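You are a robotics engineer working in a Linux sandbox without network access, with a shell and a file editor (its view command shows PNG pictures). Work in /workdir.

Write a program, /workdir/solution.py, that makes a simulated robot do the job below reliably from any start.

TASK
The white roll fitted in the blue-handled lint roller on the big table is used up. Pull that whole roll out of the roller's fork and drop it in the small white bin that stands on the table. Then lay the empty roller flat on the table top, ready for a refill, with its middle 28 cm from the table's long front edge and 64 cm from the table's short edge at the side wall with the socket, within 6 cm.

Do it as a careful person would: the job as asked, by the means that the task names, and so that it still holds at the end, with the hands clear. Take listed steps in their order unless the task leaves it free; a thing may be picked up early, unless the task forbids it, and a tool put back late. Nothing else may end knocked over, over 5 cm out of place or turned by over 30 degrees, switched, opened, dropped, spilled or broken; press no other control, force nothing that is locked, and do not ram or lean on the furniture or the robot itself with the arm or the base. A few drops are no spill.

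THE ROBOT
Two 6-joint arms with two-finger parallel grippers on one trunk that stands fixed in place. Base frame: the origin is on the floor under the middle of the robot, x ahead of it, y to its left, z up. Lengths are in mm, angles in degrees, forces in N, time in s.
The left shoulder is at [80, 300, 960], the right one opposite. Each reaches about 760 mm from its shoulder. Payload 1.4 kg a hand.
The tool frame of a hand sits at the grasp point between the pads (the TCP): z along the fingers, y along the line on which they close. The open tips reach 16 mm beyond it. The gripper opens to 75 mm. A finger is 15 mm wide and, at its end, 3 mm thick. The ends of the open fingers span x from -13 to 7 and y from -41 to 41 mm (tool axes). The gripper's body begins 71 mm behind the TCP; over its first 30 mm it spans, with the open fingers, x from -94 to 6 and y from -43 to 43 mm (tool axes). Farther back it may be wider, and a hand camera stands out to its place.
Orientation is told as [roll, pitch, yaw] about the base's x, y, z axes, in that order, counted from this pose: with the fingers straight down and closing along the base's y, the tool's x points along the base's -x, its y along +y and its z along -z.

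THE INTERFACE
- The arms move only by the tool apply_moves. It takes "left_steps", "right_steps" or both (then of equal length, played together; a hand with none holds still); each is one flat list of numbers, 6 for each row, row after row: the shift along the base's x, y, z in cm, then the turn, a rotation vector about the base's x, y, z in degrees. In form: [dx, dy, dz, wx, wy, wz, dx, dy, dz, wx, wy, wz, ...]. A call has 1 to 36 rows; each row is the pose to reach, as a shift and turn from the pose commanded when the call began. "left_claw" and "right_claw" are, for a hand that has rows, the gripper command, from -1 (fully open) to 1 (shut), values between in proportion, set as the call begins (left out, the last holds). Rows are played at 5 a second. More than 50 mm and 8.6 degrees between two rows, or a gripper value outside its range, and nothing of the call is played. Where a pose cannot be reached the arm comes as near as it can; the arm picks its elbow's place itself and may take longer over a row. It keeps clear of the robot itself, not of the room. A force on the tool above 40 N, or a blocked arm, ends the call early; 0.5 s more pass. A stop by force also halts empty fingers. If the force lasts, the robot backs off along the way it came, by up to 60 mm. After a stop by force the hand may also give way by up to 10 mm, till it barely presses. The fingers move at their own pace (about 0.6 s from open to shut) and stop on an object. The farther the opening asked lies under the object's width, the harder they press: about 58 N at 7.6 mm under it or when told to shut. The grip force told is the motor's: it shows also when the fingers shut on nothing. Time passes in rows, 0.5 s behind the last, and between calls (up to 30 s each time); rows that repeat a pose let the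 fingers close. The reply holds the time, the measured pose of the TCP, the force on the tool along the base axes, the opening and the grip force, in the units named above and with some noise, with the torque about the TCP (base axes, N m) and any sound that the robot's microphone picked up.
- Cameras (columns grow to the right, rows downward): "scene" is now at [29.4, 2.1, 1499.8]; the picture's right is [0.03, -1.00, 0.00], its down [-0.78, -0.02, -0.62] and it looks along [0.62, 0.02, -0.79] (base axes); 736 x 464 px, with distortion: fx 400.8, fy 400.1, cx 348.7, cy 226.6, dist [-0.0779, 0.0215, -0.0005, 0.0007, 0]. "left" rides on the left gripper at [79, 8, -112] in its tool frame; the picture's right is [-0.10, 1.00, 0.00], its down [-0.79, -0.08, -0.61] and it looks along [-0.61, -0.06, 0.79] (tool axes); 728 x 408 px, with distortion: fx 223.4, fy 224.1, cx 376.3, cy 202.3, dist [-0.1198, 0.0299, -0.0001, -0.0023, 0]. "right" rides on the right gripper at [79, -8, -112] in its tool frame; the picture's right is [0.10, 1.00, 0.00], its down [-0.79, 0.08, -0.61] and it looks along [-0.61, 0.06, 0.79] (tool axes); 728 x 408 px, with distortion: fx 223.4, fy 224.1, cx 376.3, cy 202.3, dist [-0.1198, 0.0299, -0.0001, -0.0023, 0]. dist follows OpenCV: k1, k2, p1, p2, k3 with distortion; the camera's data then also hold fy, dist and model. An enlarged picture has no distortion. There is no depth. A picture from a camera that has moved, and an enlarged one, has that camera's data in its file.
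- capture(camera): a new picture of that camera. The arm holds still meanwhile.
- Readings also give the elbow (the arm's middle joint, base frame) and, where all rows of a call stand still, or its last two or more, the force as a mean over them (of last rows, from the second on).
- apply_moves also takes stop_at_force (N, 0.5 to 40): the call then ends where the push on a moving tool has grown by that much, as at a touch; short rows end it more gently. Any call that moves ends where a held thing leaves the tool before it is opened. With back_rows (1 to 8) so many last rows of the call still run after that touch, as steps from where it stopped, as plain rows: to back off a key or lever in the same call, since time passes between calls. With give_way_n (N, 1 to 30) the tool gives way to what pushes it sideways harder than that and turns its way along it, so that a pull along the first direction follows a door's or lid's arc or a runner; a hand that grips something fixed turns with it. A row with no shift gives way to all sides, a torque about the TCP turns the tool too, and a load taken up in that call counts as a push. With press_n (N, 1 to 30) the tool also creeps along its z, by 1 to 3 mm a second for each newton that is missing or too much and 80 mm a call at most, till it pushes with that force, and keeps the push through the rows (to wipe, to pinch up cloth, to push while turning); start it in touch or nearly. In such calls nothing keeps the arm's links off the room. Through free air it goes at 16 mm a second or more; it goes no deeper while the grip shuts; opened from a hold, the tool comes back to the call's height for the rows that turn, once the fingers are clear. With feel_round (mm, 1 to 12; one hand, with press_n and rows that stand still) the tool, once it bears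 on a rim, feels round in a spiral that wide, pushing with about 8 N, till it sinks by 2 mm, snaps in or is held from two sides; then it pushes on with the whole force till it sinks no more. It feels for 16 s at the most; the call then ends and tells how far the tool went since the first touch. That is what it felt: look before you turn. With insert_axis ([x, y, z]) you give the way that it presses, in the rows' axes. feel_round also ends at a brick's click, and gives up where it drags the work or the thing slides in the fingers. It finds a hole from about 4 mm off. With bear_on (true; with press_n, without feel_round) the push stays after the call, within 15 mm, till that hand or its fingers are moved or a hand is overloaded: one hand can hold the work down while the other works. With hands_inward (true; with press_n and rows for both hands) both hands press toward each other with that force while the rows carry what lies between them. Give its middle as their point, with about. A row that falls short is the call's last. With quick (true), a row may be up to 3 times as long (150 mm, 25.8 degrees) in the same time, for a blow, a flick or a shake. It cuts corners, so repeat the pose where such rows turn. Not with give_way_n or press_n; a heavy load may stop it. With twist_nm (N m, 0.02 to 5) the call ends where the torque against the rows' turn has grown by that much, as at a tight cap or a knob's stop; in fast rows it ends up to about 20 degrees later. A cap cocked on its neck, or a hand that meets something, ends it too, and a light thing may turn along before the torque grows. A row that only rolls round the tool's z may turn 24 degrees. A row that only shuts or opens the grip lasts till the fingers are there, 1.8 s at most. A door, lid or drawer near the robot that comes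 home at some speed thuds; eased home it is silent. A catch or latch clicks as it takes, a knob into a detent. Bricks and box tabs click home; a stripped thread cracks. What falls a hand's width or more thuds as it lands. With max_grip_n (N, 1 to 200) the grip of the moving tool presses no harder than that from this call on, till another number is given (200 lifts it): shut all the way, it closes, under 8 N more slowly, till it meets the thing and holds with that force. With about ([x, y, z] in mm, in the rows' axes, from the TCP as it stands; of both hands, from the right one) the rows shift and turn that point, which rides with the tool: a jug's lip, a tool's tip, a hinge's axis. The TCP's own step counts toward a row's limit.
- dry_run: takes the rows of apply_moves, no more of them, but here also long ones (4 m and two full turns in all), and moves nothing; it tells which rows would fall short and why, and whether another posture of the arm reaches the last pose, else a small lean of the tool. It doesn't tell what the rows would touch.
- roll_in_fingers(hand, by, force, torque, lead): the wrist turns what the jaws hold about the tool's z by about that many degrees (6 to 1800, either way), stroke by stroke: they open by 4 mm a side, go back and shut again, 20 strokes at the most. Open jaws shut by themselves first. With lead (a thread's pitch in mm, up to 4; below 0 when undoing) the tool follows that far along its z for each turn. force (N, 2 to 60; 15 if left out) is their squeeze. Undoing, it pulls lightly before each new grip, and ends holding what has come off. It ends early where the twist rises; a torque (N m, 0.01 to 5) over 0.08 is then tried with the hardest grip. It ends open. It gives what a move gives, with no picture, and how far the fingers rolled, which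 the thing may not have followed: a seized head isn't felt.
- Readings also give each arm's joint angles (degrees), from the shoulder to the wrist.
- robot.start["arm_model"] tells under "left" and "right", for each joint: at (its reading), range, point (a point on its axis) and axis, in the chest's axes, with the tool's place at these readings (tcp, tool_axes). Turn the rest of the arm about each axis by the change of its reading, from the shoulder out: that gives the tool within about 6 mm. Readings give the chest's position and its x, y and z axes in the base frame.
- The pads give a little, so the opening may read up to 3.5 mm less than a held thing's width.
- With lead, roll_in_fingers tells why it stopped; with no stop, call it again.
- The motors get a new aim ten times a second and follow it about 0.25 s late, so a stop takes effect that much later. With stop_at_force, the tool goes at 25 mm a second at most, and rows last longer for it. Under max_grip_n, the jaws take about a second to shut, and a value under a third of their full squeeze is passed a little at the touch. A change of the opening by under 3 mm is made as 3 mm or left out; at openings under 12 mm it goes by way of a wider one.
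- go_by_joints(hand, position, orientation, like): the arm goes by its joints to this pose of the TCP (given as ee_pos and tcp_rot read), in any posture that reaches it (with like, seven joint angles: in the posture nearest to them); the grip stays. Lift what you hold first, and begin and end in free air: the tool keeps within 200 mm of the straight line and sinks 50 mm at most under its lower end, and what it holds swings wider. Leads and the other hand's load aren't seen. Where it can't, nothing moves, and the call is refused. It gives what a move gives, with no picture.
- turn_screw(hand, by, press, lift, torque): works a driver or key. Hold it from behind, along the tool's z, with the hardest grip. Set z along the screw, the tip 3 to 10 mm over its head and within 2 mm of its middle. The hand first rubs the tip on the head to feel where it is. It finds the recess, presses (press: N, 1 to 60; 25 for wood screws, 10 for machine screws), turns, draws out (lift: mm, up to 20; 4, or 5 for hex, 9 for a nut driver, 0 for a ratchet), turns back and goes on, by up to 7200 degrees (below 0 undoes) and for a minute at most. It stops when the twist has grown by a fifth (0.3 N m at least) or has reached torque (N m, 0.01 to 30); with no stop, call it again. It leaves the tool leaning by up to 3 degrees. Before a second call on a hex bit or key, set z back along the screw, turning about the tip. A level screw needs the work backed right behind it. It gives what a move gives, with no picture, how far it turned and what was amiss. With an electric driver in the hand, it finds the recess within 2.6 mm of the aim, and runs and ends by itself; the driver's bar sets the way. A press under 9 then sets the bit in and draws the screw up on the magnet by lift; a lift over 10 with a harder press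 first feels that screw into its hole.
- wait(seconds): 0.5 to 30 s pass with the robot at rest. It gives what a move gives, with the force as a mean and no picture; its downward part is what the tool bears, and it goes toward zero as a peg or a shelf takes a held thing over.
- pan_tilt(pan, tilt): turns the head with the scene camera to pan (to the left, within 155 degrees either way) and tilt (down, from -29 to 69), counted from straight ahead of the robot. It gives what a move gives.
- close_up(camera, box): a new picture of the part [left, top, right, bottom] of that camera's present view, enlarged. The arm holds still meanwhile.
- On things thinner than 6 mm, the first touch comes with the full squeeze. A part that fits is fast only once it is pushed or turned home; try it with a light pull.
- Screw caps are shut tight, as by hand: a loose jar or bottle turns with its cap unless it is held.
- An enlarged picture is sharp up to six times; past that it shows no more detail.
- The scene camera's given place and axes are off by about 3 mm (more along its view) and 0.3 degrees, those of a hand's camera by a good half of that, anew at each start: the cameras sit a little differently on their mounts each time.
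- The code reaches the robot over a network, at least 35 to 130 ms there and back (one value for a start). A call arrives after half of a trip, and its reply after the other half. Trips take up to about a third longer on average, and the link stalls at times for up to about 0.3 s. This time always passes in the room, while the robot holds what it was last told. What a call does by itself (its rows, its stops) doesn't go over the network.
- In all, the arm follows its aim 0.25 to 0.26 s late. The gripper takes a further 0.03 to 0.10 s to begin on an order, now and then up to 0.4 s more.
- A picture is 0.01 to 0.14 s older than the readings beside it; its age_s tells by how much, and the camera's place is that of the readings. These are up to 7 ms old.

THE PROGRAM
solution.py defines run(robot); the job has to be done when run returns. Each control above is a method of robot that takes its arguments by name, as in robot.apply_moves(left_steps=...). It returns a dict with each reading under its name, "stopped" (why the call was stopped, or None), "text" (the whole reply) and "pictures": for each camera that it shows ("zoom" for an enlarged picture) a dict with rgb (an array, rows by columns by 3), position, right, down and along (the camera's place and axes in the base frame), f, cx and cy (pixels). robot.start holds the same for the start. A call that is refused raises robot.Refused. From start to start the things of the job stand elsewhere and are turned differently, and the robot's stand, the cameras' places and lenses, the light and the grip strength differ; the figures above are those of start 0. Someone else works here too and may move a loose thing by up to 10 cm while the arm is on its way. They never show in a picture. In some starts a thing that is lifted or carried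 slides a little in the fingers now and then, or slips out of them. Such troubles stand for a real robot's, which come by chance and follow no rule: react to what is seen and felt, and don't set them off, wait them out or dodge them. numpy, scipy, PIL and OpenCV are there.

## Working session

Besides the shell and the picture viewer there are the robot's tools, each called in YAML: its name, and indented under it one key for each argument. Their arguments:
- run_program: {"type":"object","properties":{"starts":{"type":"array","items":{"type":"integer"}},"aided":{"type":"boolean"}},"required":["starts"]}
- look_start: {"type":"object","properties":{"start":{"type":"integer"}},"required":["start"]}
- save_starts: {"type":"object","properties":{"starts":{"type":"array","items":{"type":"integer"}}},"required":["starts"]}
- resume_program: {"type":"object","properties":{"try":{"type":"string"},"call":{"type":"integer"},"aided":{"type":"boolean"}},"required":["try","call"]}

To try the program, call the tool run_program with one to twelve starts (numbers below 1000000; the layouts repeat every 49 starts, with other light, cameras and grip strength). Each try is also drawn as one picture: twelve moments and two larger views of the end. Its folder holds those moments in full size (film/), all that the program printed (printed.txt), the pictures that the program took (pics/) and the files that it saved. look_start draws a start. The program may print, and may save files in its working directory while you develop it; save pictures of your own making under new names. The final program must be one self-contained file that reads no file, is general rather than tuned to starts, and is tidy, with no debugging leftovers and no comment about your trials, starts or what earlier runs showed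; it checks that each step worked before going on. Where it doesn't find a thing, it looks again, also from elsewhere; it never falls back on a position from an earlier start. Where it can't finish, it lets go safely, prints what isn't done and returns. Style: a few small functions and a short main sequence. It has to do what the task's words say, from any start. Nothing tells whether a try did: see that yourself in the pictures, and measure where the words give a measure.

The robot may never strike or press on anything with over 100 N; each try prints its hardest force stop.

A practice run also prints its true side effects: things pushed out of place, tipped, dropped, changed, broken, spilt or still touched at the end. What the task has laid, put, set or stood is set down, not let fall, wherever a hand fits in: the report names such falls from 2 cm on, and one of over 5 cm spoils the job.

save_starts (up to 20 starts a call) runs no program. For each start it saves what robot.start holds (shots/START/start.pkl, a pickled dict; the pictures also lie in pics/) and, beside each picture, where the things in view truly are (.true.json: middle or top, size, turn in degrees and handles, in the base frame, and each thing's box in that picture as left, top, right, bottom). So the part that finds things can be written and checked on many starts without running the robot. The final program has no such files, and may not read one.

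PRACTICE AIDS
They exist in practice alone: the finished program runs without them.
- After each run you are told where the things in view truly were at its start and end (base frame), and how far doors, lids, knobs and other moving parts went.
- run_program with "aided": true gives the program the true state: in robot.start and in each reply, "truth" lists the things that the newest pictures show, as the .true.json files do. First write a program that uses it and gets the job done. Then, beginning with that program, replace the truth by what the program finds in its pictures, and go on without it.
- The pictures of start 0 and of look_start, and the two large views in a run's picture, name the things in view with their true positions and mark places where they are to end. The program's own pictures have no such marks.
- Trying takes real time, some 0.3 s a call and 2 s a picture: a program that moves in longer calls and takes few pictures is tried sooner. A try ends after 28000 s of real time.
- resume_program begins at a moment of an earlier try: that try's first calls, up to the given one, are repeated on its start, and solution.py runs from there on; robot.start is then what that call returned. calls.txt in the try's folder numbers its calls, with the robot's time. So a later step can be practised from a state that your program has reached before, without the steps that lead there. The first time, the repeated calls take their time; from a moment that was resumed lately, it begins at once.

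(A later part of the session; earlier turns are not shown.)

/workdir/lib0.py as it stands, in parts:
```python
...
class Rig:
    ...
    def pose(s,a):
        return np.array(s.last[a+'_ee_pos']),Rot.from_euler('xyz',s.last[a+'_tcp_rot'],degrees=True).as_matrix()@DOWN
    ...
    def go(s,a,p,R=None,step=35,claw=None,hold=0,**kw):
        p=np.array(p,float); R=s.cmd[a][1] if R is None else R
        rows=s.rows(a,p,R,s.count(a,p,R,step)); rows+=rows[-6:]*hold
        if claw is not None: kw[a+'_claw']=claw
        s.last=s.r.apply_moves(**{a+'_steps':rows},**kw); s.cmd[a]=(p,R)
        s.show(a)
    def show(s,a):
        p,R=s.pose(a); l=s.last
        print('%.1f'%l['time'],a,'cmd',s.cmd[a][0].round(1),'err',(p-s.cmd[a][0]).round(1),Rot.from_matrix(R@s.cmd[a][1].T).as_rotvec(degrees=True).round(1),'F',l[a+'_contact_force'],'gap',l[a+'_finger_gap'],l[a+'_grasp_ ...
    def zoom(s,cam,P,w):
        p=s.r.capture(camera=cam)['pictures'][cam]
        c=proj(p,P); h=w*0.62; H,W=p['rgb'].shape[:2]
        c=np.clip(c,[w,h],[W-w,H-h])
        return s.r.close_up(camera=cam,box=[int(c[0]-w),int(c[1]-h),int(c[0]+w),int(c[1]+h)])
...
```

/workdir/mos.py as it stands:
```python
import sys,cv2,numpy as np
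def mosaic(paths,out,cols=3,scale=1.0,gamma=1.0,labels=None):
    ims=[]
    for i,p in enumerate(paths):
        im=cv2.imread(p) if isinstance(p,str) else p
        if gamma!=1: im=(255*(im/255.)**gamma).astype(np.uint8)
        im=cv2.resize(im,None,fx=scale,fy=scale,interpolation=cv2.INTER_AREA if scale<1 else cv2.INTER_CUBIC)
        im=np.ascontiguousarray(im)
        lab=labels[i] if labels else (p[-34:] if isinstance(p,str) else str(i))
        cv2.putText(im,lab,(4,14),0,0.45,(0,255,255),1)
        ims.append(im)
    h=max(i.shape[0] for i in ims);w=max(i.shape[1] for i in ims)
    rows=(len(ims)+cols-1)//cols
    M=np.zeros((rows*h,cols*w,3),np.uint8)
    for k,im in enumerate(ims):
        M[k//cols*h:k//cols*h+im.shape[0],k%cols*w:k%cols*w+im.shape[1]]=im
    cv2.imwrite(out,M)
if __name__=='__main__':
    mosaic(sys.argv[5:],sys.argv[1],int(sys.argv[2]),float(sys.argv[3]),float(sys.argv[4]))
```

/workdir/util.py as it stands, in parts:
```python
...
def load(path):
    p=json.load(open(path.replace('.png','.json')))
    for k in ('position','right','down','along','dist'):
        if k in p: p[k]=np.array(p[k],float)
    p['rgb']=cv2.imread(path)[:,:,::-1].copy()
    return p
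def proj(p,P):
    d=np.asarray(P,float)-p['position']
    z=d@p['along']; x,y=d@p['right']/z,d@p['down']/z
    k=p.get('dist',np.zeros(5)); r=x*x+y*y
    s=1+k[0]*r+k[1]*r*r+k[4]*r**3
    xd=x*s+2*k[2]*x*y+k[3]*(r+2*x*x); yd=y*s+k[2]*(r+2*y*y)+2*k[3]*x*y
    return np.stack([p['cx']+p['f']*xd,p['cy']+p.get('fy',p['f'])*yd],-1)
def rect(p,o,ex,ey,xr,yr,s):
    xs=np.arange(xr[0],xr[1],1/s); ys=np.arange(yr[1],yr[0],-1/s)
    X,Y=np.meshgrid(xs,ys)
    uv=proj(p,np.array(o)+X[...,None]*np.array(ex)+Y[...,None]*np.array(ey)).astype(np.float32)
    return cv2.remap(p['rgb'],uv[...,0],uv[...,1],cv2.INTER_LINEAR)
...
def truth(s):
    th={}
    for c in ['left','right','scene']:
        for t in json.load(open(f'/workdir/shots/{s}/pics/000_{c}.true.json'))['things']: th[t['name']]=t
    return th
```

View /workdir/v/m1.png

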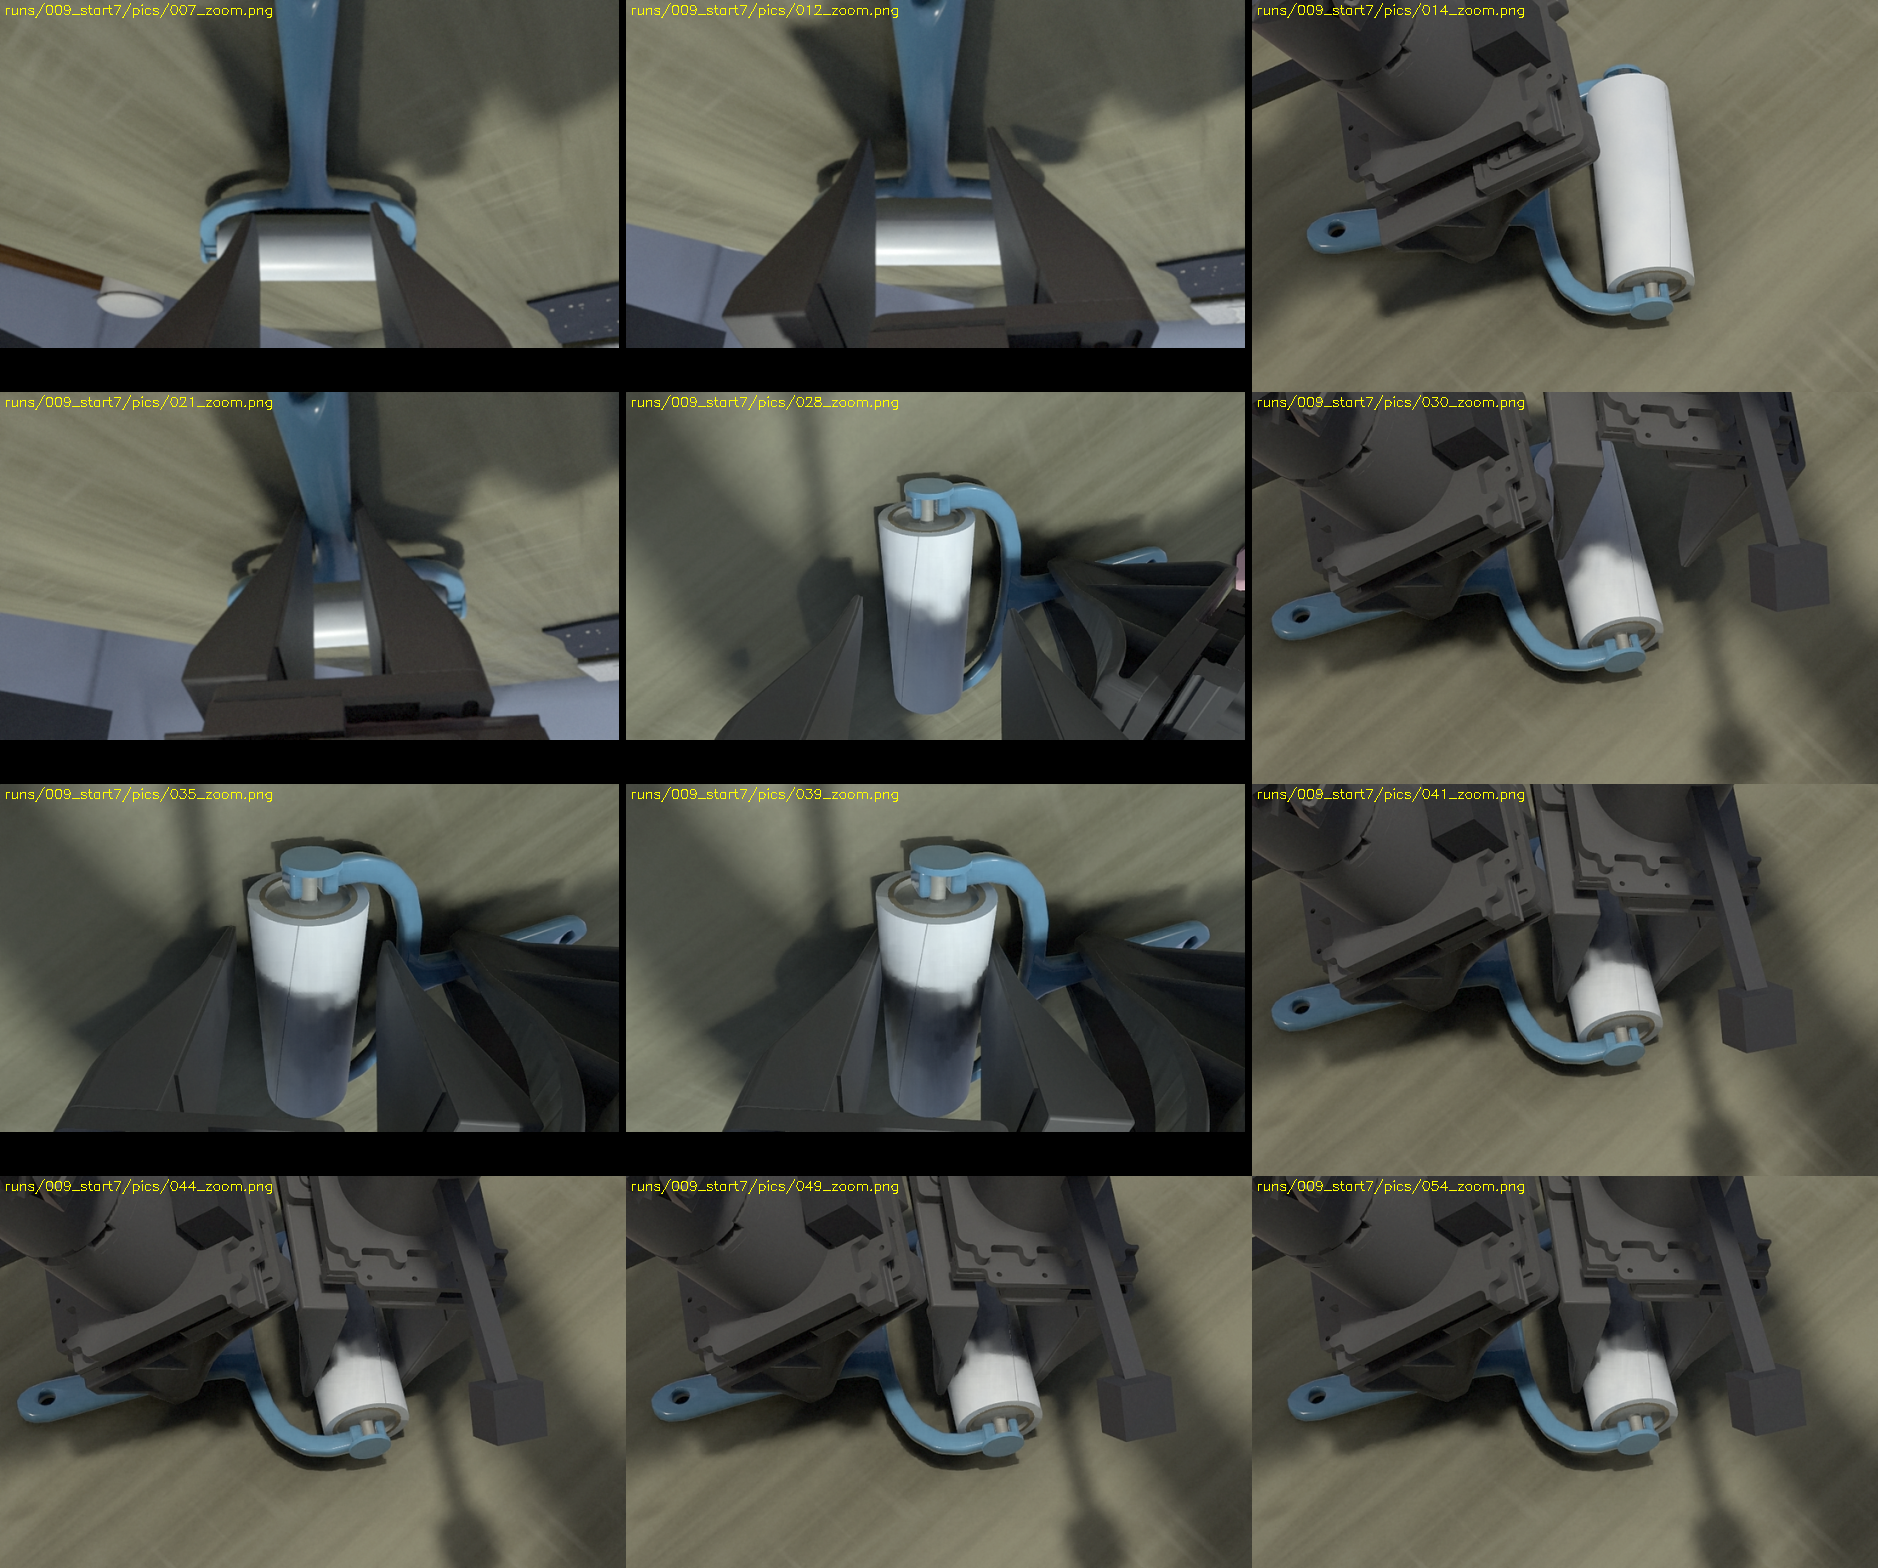

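```bash
cd /workdir; sed -n 36,44p runs/009_start7/calls.txt; cat lib0.py - > solution.py <<'E'
def run(robot):
    g=Rig(robot)
    print(robot.start['text'])
    for i in range(8):
        g.go('left',g.cmd['left'][0]-[0,0,5],hold=2)
        if g.last['left_contact_force'][2]>29: break
    g.show('right')
    d=g.pose('right')[0]
    for i in range(16):
        g.go('right',g.cmd['right'][0]+[0,0,6],hold=2); g.show('left')
        if i%4==3: g.zoom('scene',d,70)
        x=[l for l in g.last['text'].split('\n') if not l.startswith(('left','right','chest','head','time'))]
        if x: print(x)
        if g.pose('right')[0][2]>d[2]+35: break
    g.zoom('right',d,150);g.zoom('scene',d,70)
E
```

```text
36 26.6 s capture
37 26.7 s close_up
38 28.6 s apply_moves
39 28.7 s capture
40 28.9 s close_up
41 30.0 s apply_moves
42 31.1 s apply_moves
43 32.1 s apply_moves
44 32.2 s capture
```

resume_program:
  try: "runs/009_start7"
  call: 41
  aided: true

```text
start 7: the program ran to its end; ended at 52 s after 25 calls; force stops 1, the hardest at 43 N; side effects: blue roller is still touched; blue roller cap roll is still touched; picture: runs/010_start7/film.png
truly, at the start (base frame, mm): blue lint roller middle [404.0, 79.0, 774.0], turned -173.0 degrees; blue roller's fitted roll middle [413.0, 6.0, 779.0], turned -173.0 degrees; table bin middle [552.0, -263.0, 820.0], turned -165.0 degrees; clothes care table top [583.0, 264.0, 760.0], turned -45.0 degrees; blue roller drum middle [413.0, 6.0, 779.0], turned to 0.0 degrees (shut 0.0, open 360.0); polo shirt middle [429.0, 613.0, 762.0], its own corners (two of the hem, then the upper outer ends) [[42.0, 578.0, 762.0], [393.0, 225.0, 762.0], [809.0, 452.0, 761.0], [268.0, 993.0, 761.0]], the middle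 of its top edge [650.0, 834.0, 762.0], 100% lying open; blue roller's outer sheet middle [714.0, 134.0, 780.0], its own corners [[699.0, 183.0, 807.0], [752.0, 101.0, 807.0], [722.0, 81.0, 802.0], [669.0, 163.0, 802.0]], 48% lying open; wrapped refill drum middle [824.0, 223.0, 779.0], turned to 0.0 degrees (shut 0.0, open 360.0); refill wrapper middle [824.0, 223.0, 780.0], its own corners [[780.0, 245.0, 799.0], [865.0, 196.0, 799.0], [864.0, 195.0, 799.0], [779.0, 244.0, 799.0]], 37% lying open
truly, at the end (base frame, mm): blue lint roller middle [431.0, 57.0, 774.0], turned -170.0 degrees; blue roller's fitted roll middle [437.0, -6.0, 826.0], turned -170.0 degrees; table bin middle [552.0, -263.0, 820.0], turned -165.0 degrees; clothes care table top [583.0, 264.0, 760.0], turned -45.0 degrees; blue roller drum middle [437.0, -6.0, 826.0], turned to -51.8 degrees (shut 0.0, open 360.0); blue roller's outer sheet middle [714.0, 134.0, 780.0], its own corners [[699.0, 183.0, 807.0], [752.0, 101.0, 807.0], [722.0, 81.0, 802.0], [669.0, 163.0, 802.0]], 48% lying open; refill wrapper middle [824.0, 223.0, 780.0], its own corners [[780.0, 245.0, 799.0], [865.0, 196.0, 799.0], [864.0, 195.0, 799.0], [779.0, 244.0, 799.0]], 37% lying open; wrapped refill drum middle [824.0, 223.0, 779.0], turned to 0.0 degrees (shut 0.0, open 360.0)
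truly, parts that move: blue roller drum turns from 0 (shut) to 360 (open) degrees: 0 at the start, -51.8 to 2.8 on the way, -51.8 at the end; wrapped refill drum turns from 0 (shut) to 360 (open) degrees: 0 at the start, 0 to 0 on the way, 0 at the end
.3 -0.5  0.1] F [-1.3, -1.2, -2.2] gap 38.5 55.3  []
41.1 right cmd [411.    3.6 790.1] err [ 1.2 -1.5 -5.8] [-0.3 -0.4  0.1] F [-2.4, -0.7, -3.8] gap 38.5 55.1  []
41.1 left cmd [415.4  76.2 742.9] err [ 0.8 -1.4 35.8] [-0.3 -0.   0. ] F [-10.6, 9.2, 28.6] gap 17.5 59.8  []
['stops so far: 1, the hardest at 43 N']
42.4 right cmd [411.    3.6 796.1] err [  0.9  -1.8 -11.6] [-0.4 -0.4  0.1] F [-0.7, -0.2, -5.1] gap 38.5 55.2  []
42.4 left cmd [415.4  76.2 742.9] err [ 0.9 -1.5 35.9] [-0.3 -0.   0. ] F [-9.9, 8.2, 28.7] gap 17.5 60.2  []
['stops so far: 1, the hardest at 43 N']
43.6 right cmd [411.    3.6 802.1] err [  2.9  -5.2 -16.7] [-1.7 -0.9 -0.1] F [0.7, -1.2, -7.1] gap 38.5 54.8  []
43.6 left cmd [415.4  76.2 742.9] err [ 3.7 -4.9 35.8] [-1.2 -0.6 -0.1] F [-9.4, 8.0, 27.5] gap 17.5 59.9  []
['stops so far: 1, the hardest at 43 N']
44.8 right cmd [411.    3.6 808.1] err [  7.  -12.6 -22. ] [-3.3 -1.3 -0.6] F [-0.2, -1.3, -8.1] gap 38.5 54.2  []
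44.8 left cmd [415.4  76.2 742.9] err [  9.2 -12.2  36.5] [-3.  -1.7 -0.7] F [-7.8, 7.4, 24.8] gap 17.5 59.9  []
['stops so far: 1, the hardest at 43 N']
46.4 right cmd [411.    3.6 814.1] err [  8.3 -15.1 -27.1] [-3.9 -1.5 -0.8] F [2.5, -1.6, -9.3] gap 38.5 54.4  []
46.4 left cmd [415.4  76.2 742.9] err [ 10.7 -14.6  36.8] [-3.7 -2.1 -0.9] F [-7.7, 6.2, 23.0] gap 17.5 60.2  []
['stops so far: 1, the hardest at 43 N']
47.6 right cmd [411.    3.6 820.1] err [  8.8 -17.  -31.8] [-4.5 -1.6 -0.9] F [-0.1, -2.7, -10.6] gap 38.2 54.4  []
47.6 left cmd [415.4  76.2 742.9] err [ 11.5 -16.3  37.2] [-4.2 -2.3 -1. ] F [-7.5, 6.0, 23.2] gap 17.5 60.4  []
['stops so far: 1, the hardest at 43 N']
48.8 right cmd [411.    3.6 826.1] err [ 10.2 -19.6 -35.6] [-5.2 -1.7 -1. ] F [1.9, -2.2, -12.0] gap 38.2 54.7  []
48.8 left cmd [415.4  76.2 742.9] err [ 13.  -19.1  38.4] [-5.1 -2.5 -1.1] F [-7.8, 6.2, 22.9] gap 17.5 60.3  []
['stops so far: 1, the hardest at 43 N']
50.1 right cmd [411.    3.6 832.1] err [ 10.7 -21.2 -40. ] [-5.6 -1.6 -1. ] F [2.2, -1.1, -12.3] gap 38.2 54.1  []
50.1 left cmd [415.4  76.2 742.9] err [ 13.4 -20.9  39. ] [-5.6 -2.7 -1.2] F [-6.5, 6.3, 22.2] gap 17.5 59.7  []
['stops so far: 1, the hardest at 43 N']
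51.6 right cmd [411.    3.6 838.1] err [  4.8 -12.9  -6.5] [-2.7 -0.7 -0.9] F [-2.1, -4.2, -2.1] gap 38.2 54.5  ['heard: pop']
51.6 left cmd [415.4  76.2 742.9] err [ 13.7 -20.8  37. ] [-5.5 -2.6 -1.2] F [-6.1, 6.0, 21.6] gap 17.5 60.4  ['heard: pop']
['heard: pop', 'stops so far: 1, the hardest at 43 N']
```

```bash
cd /workdir; cat > t1.py <<'E'
from util import *
from mos import mosaic
np.set_printoptions(precision=2,suppress=True,linewidth=200)
def samp(p,P):
    uv=proj(p,P); x,y=np.round(uv).astype(int)
    if not(2<=x<734 and 2<=y<462): return np.full(3,np.nan)
    return p['rgb'][y-1:y+2,x-1:x+2].reshape(-1,3).astype(float).mean(0)
def feat(c,t):
    l=np.log((c+4)/(t+4)); return np.array([l[1],l[0]-l[1],l[2]-l[1]])
R={}
for s in range(60):
    p=load(f'shots/{s}/pics/000_scene.png'); th=truth(s)
    top=rect(p,[0,0,760],[1,0,0],[0,1,0],(280,600),(-80,220),.25).reshape(-1,3); t=np.median(top,0)
    c=np.array(th['clothes care table']['top']); r=np.array(th['blue lint roller']['centre']); d=np.array(th['blue roller drum']['centre']); b=np.array(th['table bin']['centre'])
    e1=np.array([.7071,-.7071,0]);e2=np.array([.7071,.7071,0])
    P=dict(handle=r+(r-d)*.3,roll=d+[0,0,15],binin=b+[0,0,60],binout=b-[50,-10,0],floor=c+e1*250-e2*600,drawer=c+e1*500-e2*500,wall=c+e1*860-e2*150,cloth=c+e1*440+e2*20,shirt=c+e1*-150-e2*0,refill=c+[241,-42,30],plate=[150,0,760],farwood=c+e1*760-e2*420,farwood2=c+e1*300+e2*50)
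    R.setdefault('table',[]).append(t)
    for k,v in P.items(): R.setdefault(k,[]).append(feat(samp(p,v),t))
for k,v in R.items(): print(k.ljust(9),*np.nanpercentile(v,[3,20,50,80,97],axis=0).T,np.isfinite(v)[:,0].sum())
o=[]
for s in (0,3,10,14,29,49):
    p=load(f'shots/{s}/pics/000_scene.png')
    im=rect(p,[0,0,760],[0,-1,0],[1,0,0],(-500,700),(0,1300),.25).astype(float)
    top=rect(p,[0,0,760],[1,0,0],[0,1,0],(280,600),(-80,220),.25).reshape(-1,3); t=np.median(top,0)
    l=np.log((im+4)/(t+4))
    o.append(np.clip(im/t*90,0,255).astype(np.uint8)[:,:,::-1]); 
    o.append(np.clip(128+np.dstack([(l[...,2]-l[...,1])*400,l[...,1]*80,(l[...,0]-l[...,1])*400]),0,255).astype(np.uint8))
mosaic(o,'v/m1.png',6,1)
E
python3 t1.py
```

```text
table     [ 58.54  76.6   83.5   93.   100.  ] [ 57.   75.8  84.   90.2 101. ] [44.  58.8 66.  73.2 82. ] 60
handle    [-0.02  0.23  0.28  0.32  0.4 ] [-0.46 -0.44 -0.4  -0.35 -0.21] [0.32 0.4  0.43 0.45 0.46] 60
roll      [0.77 0.81 0.84 0.87 0.91] [-0.06 -0.05 -0.05 -0.04 -0.03] [0.22 0.24 0.25 0.25 0.27] 60
binin     [0.32 0.39 0.42 0.45 0.5 ] [-0.05 -0.04 -0.04 -0.03 -0.02] [0.15 0.16 0.17 0.18 0.19] 60
binout    [-0.35 -0.28 -0.17 -0.12 -0.06] [-0.05 -0.04 -0.03 -0.02  0.01] [0.04 0.07 0.09 0.11 0.15] 60
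floor     [-2.52 -2.12 -1.27 -1.16 -1.09] [0.31 0.56 0.61 0.68 0.85] [-0.46 -0.32 -0.24 -0.08  0.07] 59
drawer    [-2.52 -1.91 -1.32 -0.54 -0.28] [-0.15 -0.08 -0.05 -0.01  0.01] [0.2  0.22 0.34 0.46 0.68] 53
wall      [-0.33 -0.16 -0.1  -0.05  0.03] [-0.13 -0.12 -0.11 -0.1  -0.1 ] [0.4  0.41 0.42 0.43 0.44] 35
cloth     [-1.09 -1.04 -1.   -0.96 -0.87] [-0.17 -0.13 -0.11 -0.1  -0.08] [0.43 0.44 0.45 0.48 0.5 ] 60
shirt     [-1.45 -0.81 -0.55 -0.38  0.33] [-0.04  0.09  0.24  0.26  0.28] [0.22 0.27 0.37 0.4  0.44] 60
refill    [0.46 0.51 0.55 0.58 0.62] [-0.28 -0.27 -0.25 -0.21 -0.2 ] [0.32 0.34 0.35 0.36 0.38] 59
plate     [-0.09 -0.07 -0.05 -0.03 -0.01] [-0.03 -0.02 -0.02 -0.01  0.  ] [0.2  0.21 0.22 0.22 0.23] 60
farwood   [-2.41 -2.12 -1.24 -0.86  0.02] [-0.05 -0.03 -0.02  0.    0.05] [-0.01  0.21  0.25  0.28  0.36] 28
farwood2  [-0.45 -0.39 -0.32 -0.28 -0.24] [0.   0.01 0.02 0.03 0.04] [-0.05 -0.04 -0.02 -0.01 -0.  ] 60
```

View /workdir/v/m1.png

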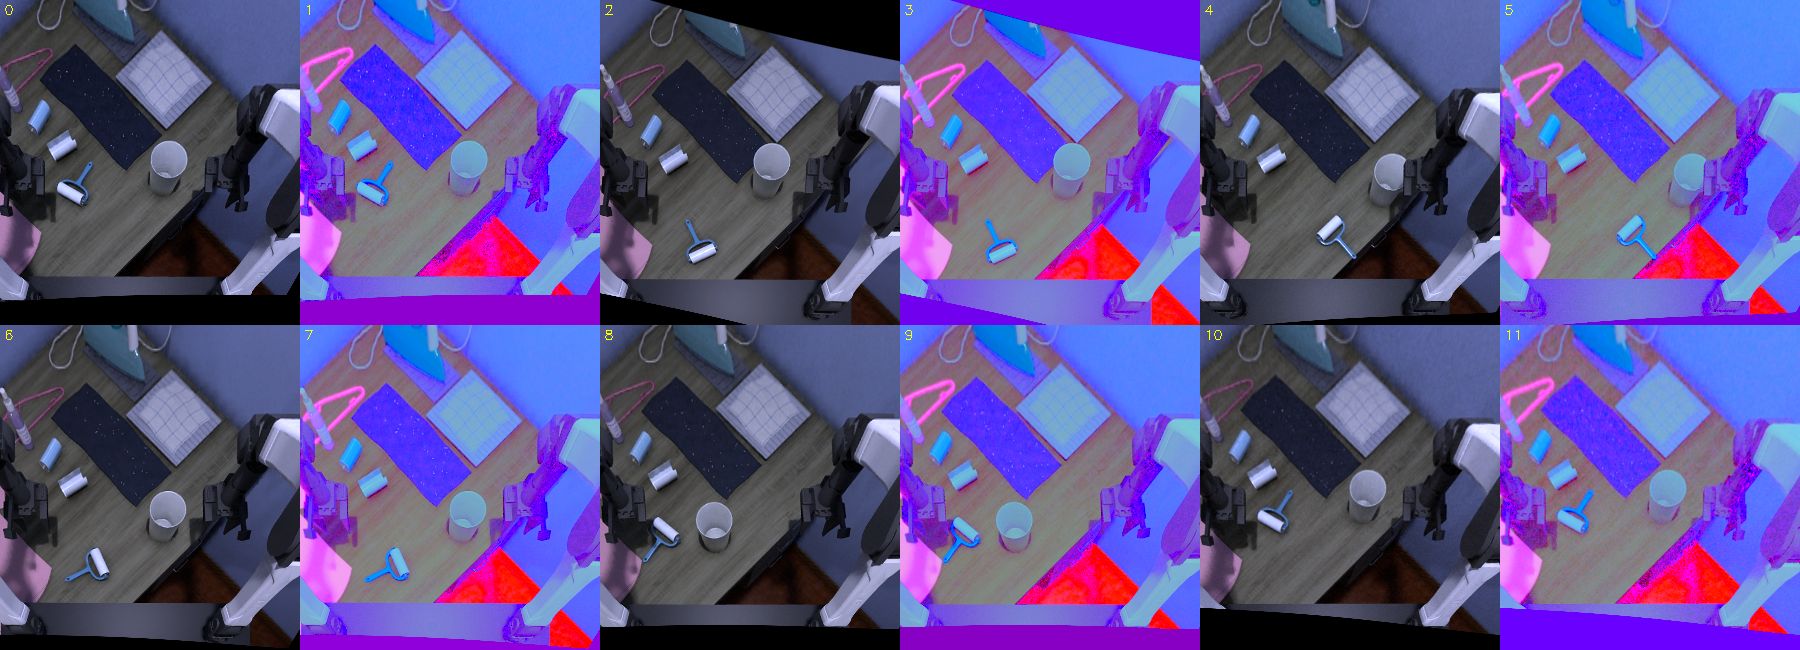

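```bash
cd /workdir; mkdir -p src; cat > src/a_kin.py <<'E'
"""Pull the used roll out of the lint roller, drop it in the bin, lay the empty roller at its place.

Lengths are in mm, angles in degrees, forces in N. Poses are 4x4 matrices in the base frame;
the geometry functions also take stacks of them. The roller's own frame lies on the table under
the middle of the axle, with x along the handle and z up.
"""
import itertools
from collections import namedtuple

import cv2
import numpy as np
from scipy import ndimage
from scipy.optimize import least_squares
from scipy.spatial.transform import Rotation

# ---------------------------------------------------------------- the job and its things

FROM_FRONT, FROM_SIDE = 280.0, 640.0
TABLE_Z = 760.0
BIN_HEIGHT, BIN_FOOT, BIN_RIM = 120.0, 48.0, 61.0
ROLL_RADIUS, ROLL_HALF = 19.0, 50.0
ROLLER_MIDDLE = np.array([73.0, 0.0, 0.0])
HOLDER, PULLER = "left", "right"


class Trouble(Exception):
    """A step did not work; the scene has to be looked at again."""


# ---------------------------------------------------------------- poses and the arms' build

ARM_AXIS = {"left": np.array([60.0, 300.0, 960.0]), "right": np.array([60.0, -300.0, 960.0])}
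SHOULDER, UPPER_ARM, FOREARM, WRIST = 20.0, 264.0, 252.2, 74.0
ELBOW_STRAIGHT = 13.74
TCP_OFFSET = np.array([44.0, 0.0, 166.3])
JOINT_LOW = np.array([-140.0, -60.0, 22.0, -88.0, -88.0, -118.0])
JOINT_HIGH = np.array([140.0, 118.0, 160.0, 88.0, 88.0, 118.0])
JOINT_STIFFNESS = np.array([80.0, 80.0, 80.0, 10.0, 10.0, 10.0]) * 1000  # N mm per radian
DOWN = np.diag([-1.0, 1.0, -1.0, 1.0])


def shift(x=0.0, y=0.0, z=0.0):
    offset = np.stack(np.broadcast_arrays(x, y, z), -1)
    pose = np.tile(np.eye(4), offset.shape[:-1] + (1, 1))
    pose[..., :3, 3] = offset
    return pose


def turn(axis, angle):
    angle = np.radians(angle)
    i, j = {"x": (1, 2), "y": (2, 0), "z": (0, 1)}[axis]
    pose = np.tile(np.eye(4), np.shape(angle) + (1, 1))
    pose[..., i, i] = pose[..., j, j] = np.cos(angle)
    pose[..., j, i], pose[..., i, j] = np.sin(angle), -np.sin(angle)
    return pose


def on_table(x, y, angle):
    return shift(x, y, TABLE_Z) @ turn("z", angle)


def heading(pose):
    return np.degrees(np.arctan2(pose[..., 1, 0], pose[..., 0, 0]))


def place(pose, points):
    """Points given in the frame of a pose, in the base frame."""
    points = np.asarray(points, float)
    if points.ndim == 1:
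        return pose[..., :3, :3] @ points + pose[..., :3, 3]
    return points @ np.swapaxes(pose[..., :3, :3], -1, -2) + pose[..., None, :3, 3]


def difference(start, end):
    """The shift and the rotation vector, in the base's axes, that lead from one pose to another."""
    spin = Rotation.from_matrix(end[:3, :3] @ start[:3, :3].T).as_rotvec(degrees=True)
    return np.concatenate([end[:3, 3] - start[:3, 3], spin])


def moved(pose, change):
    result = shift(*change[:3]) @ pose
    result[:3, :3] = Rotation.from_rotvec(change[3:], degrees=True).as_matrix() @ pose[:3, :3]
    return result


def links(side, joints):
    """The frames of the elbow, of the wrist's two links and of the tool."""
    swing, lean, bend, pitch, yaw, roll = np.moveaxis(joints, -1, 0)
    elbow = (shift(*ARM_AXIS[side]) @ turn("z", swing) @ shift(x=SHOULDER) @ turn("y", lean)
             @ shift(z=UPPER_ARM) @ turn("y", bend - ELBOW_STRAIGHT))
    wrist = elbow @ shift(z=FOREARM) @ turn("y", pitch + ELBOW_STRAIGHT - 180) @ shift(z=-WRIST)
    tool = wrist @ turn("x", yaw) @ turn("z", roll) @ DOWN @ shift(*TCP_OFFSET)
    return elbow, wrist, tool


def tool_pose(side, joints):
    return links(side, joints)[2]


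def joints_for(side, tool):
    """The elbow-up joint angles for a tool pose; beyond the arm's reach the elbow is straight."""
    wrist = place(tool, -TCP_OFFSET) - ARM_AXIS[side]
    swing = np.degrees(np.arctan2(wrist[..., 1], wrist[..., 0]))
    m = turn("z", -swing) @ tool @ DOWN
    tip = np.arctan2(m[..., 0, 2], m[..., 2, 2])
    out = np.hypot(wrist[..., 0], wrist[..., 1]) - SHOULDER + WRIST * np.sin(tip)
    up = wrist[..., 2] + WRIST * np.cos(tip)
    bend = np.arccos(np.clip((out**2 + up**2 - UPPER_ARM**2 - FOREARM**2)
                             / (2 * UPPER_ARM * FOREARM), -1, 1))
    lean = np.arctan2(out, up) - np.arctan2(FOREARM * np.sin(bend), UPPER_ARM + FOREARM * np.cos(bend))
    bend = bend + np.radians(ELBOW_STRAIGHT)
    angles = [lean, bend, tip + np.pi - lean - bend, -np.arcsin(np.clip(m[..., 1, 2], -1, 1)),
              np.arctan2(m[..., 1, 0], m[..., 1, 1])]
    return np.stack([swing] + [np.degrees(a) for a in angles], -1)


def joint_room(joints):
    """Degrees left to the nearest joint limit."""
    return np.minimum(joints - JOINT_LOW, JOINT_HIGH - joints).min(-1)


def pushing(side, tool, force):
    """The pose to command so that the soft arm stays at a pose and pushes straight up (down if < 0)."""
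    joints = joints_for(side, tool)
    lever = (tool_pose(side, joints + 0.01 * np.eye(6))[:, 2, 3] - tool_pose(side, joints)[2, 3]) / np.radians(0.01)
    return tool_pose(side, joints + np.degrees(lever * force / JOINT_STIFFNESS))


E
cat > t2.py <<'E'
exec(open('src/a_kin.py').read())
np.set_printoptions(precision=1,suppress=True,linewidth=200)
def T(p,r):
    M=np.eye(4); M[:3,:3]=Rotation.from_euler('xyz',r,degrees=True).as_matrix(); M[:3,3]=p; return M@DOWN
for s,p,r,j in (('left',[395.6,303.2,889.6],[.5,.3,0],[-0.3, 26.5, 0.0, 92.7, 61.2, 90.5, -0.3]),('left',[366.3,31.1,842.1],[.3,.4,-.2],[37.5, 43.4, 0.0, 76.4, 60.8, 90.0, 37.3]),('right',[426.6,-10.5,806.2],[.5,-.5,.1],[35.2, 60.9, 0.0, 52.3, 66.1, 89.9, 35.0])):
    q=joints_for(s,T(p,r)); print(q,j,np.abs(tool_pose(s,q)-T(p,r)).max(), links(s,q)[0][:3,3])
rng=np.random.default_rng(0); q=rng.uniform([-60,10,30,-80,-60,-110],[60,80,120,80,60,110],(1000,6))
print(np.percentile(np.abs(joints_for('left',tool_pose('left',q))-q).max(1),[50,90,99]))
t=T([400,116,772.5],[0,0,0]); print(difference(t,pushing('left',t,-19.6)))
E
python3 t2.py; grep -A22 -m1 '^time' runs/009_start7/printed.txt | grep -e ee_pos -e rot -e angles
```

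```text
[ 0.3 26.5 92.6 61.2  0.5 -0.3] [-0.3, 26.5, 0.0, 92.7, 61.2, 90.5, -0.3] 2.2737367544323206e-13 [ 197.6  300.6 1196.3]
[-37.5  43.4  76.4  60.7  -0.   37.3] [37.5, 43.4, 0.0, 76.4, 60.8, 90.0, 37.3] 1.1368683772161603e-13 [ 219.7  177.3 1151.8]
[ 35.2  60.9  52.3  66.1   0.1 -35.1] [35.2, 60.9, 0.0, 52.3, 66.1, 89.9, 35.0] 8.881784197001252e-14 [ 265.  -155.6 1088.3]
[0. 0. 0.]
[-12.4  12.8 -43.2   3.3   1.9  -0.1]
left_ee_pos: [414.8, 75.2, 781.1]
left_tcp_rot: [3.4, -30.8, -83.7]
left_joint angles: [27.8, 33.7, 0.0, 110.8, 14.2, 67.0, -50.6]
right_ee_pos: [414.1, -25.7, 894.4]
right_tcp_rot: [14.7, -0.5, 6.9]
right_joint angles: [30.6, 45.0, 0.0, 62.8, 65.8, 76.8, 24.4]
```

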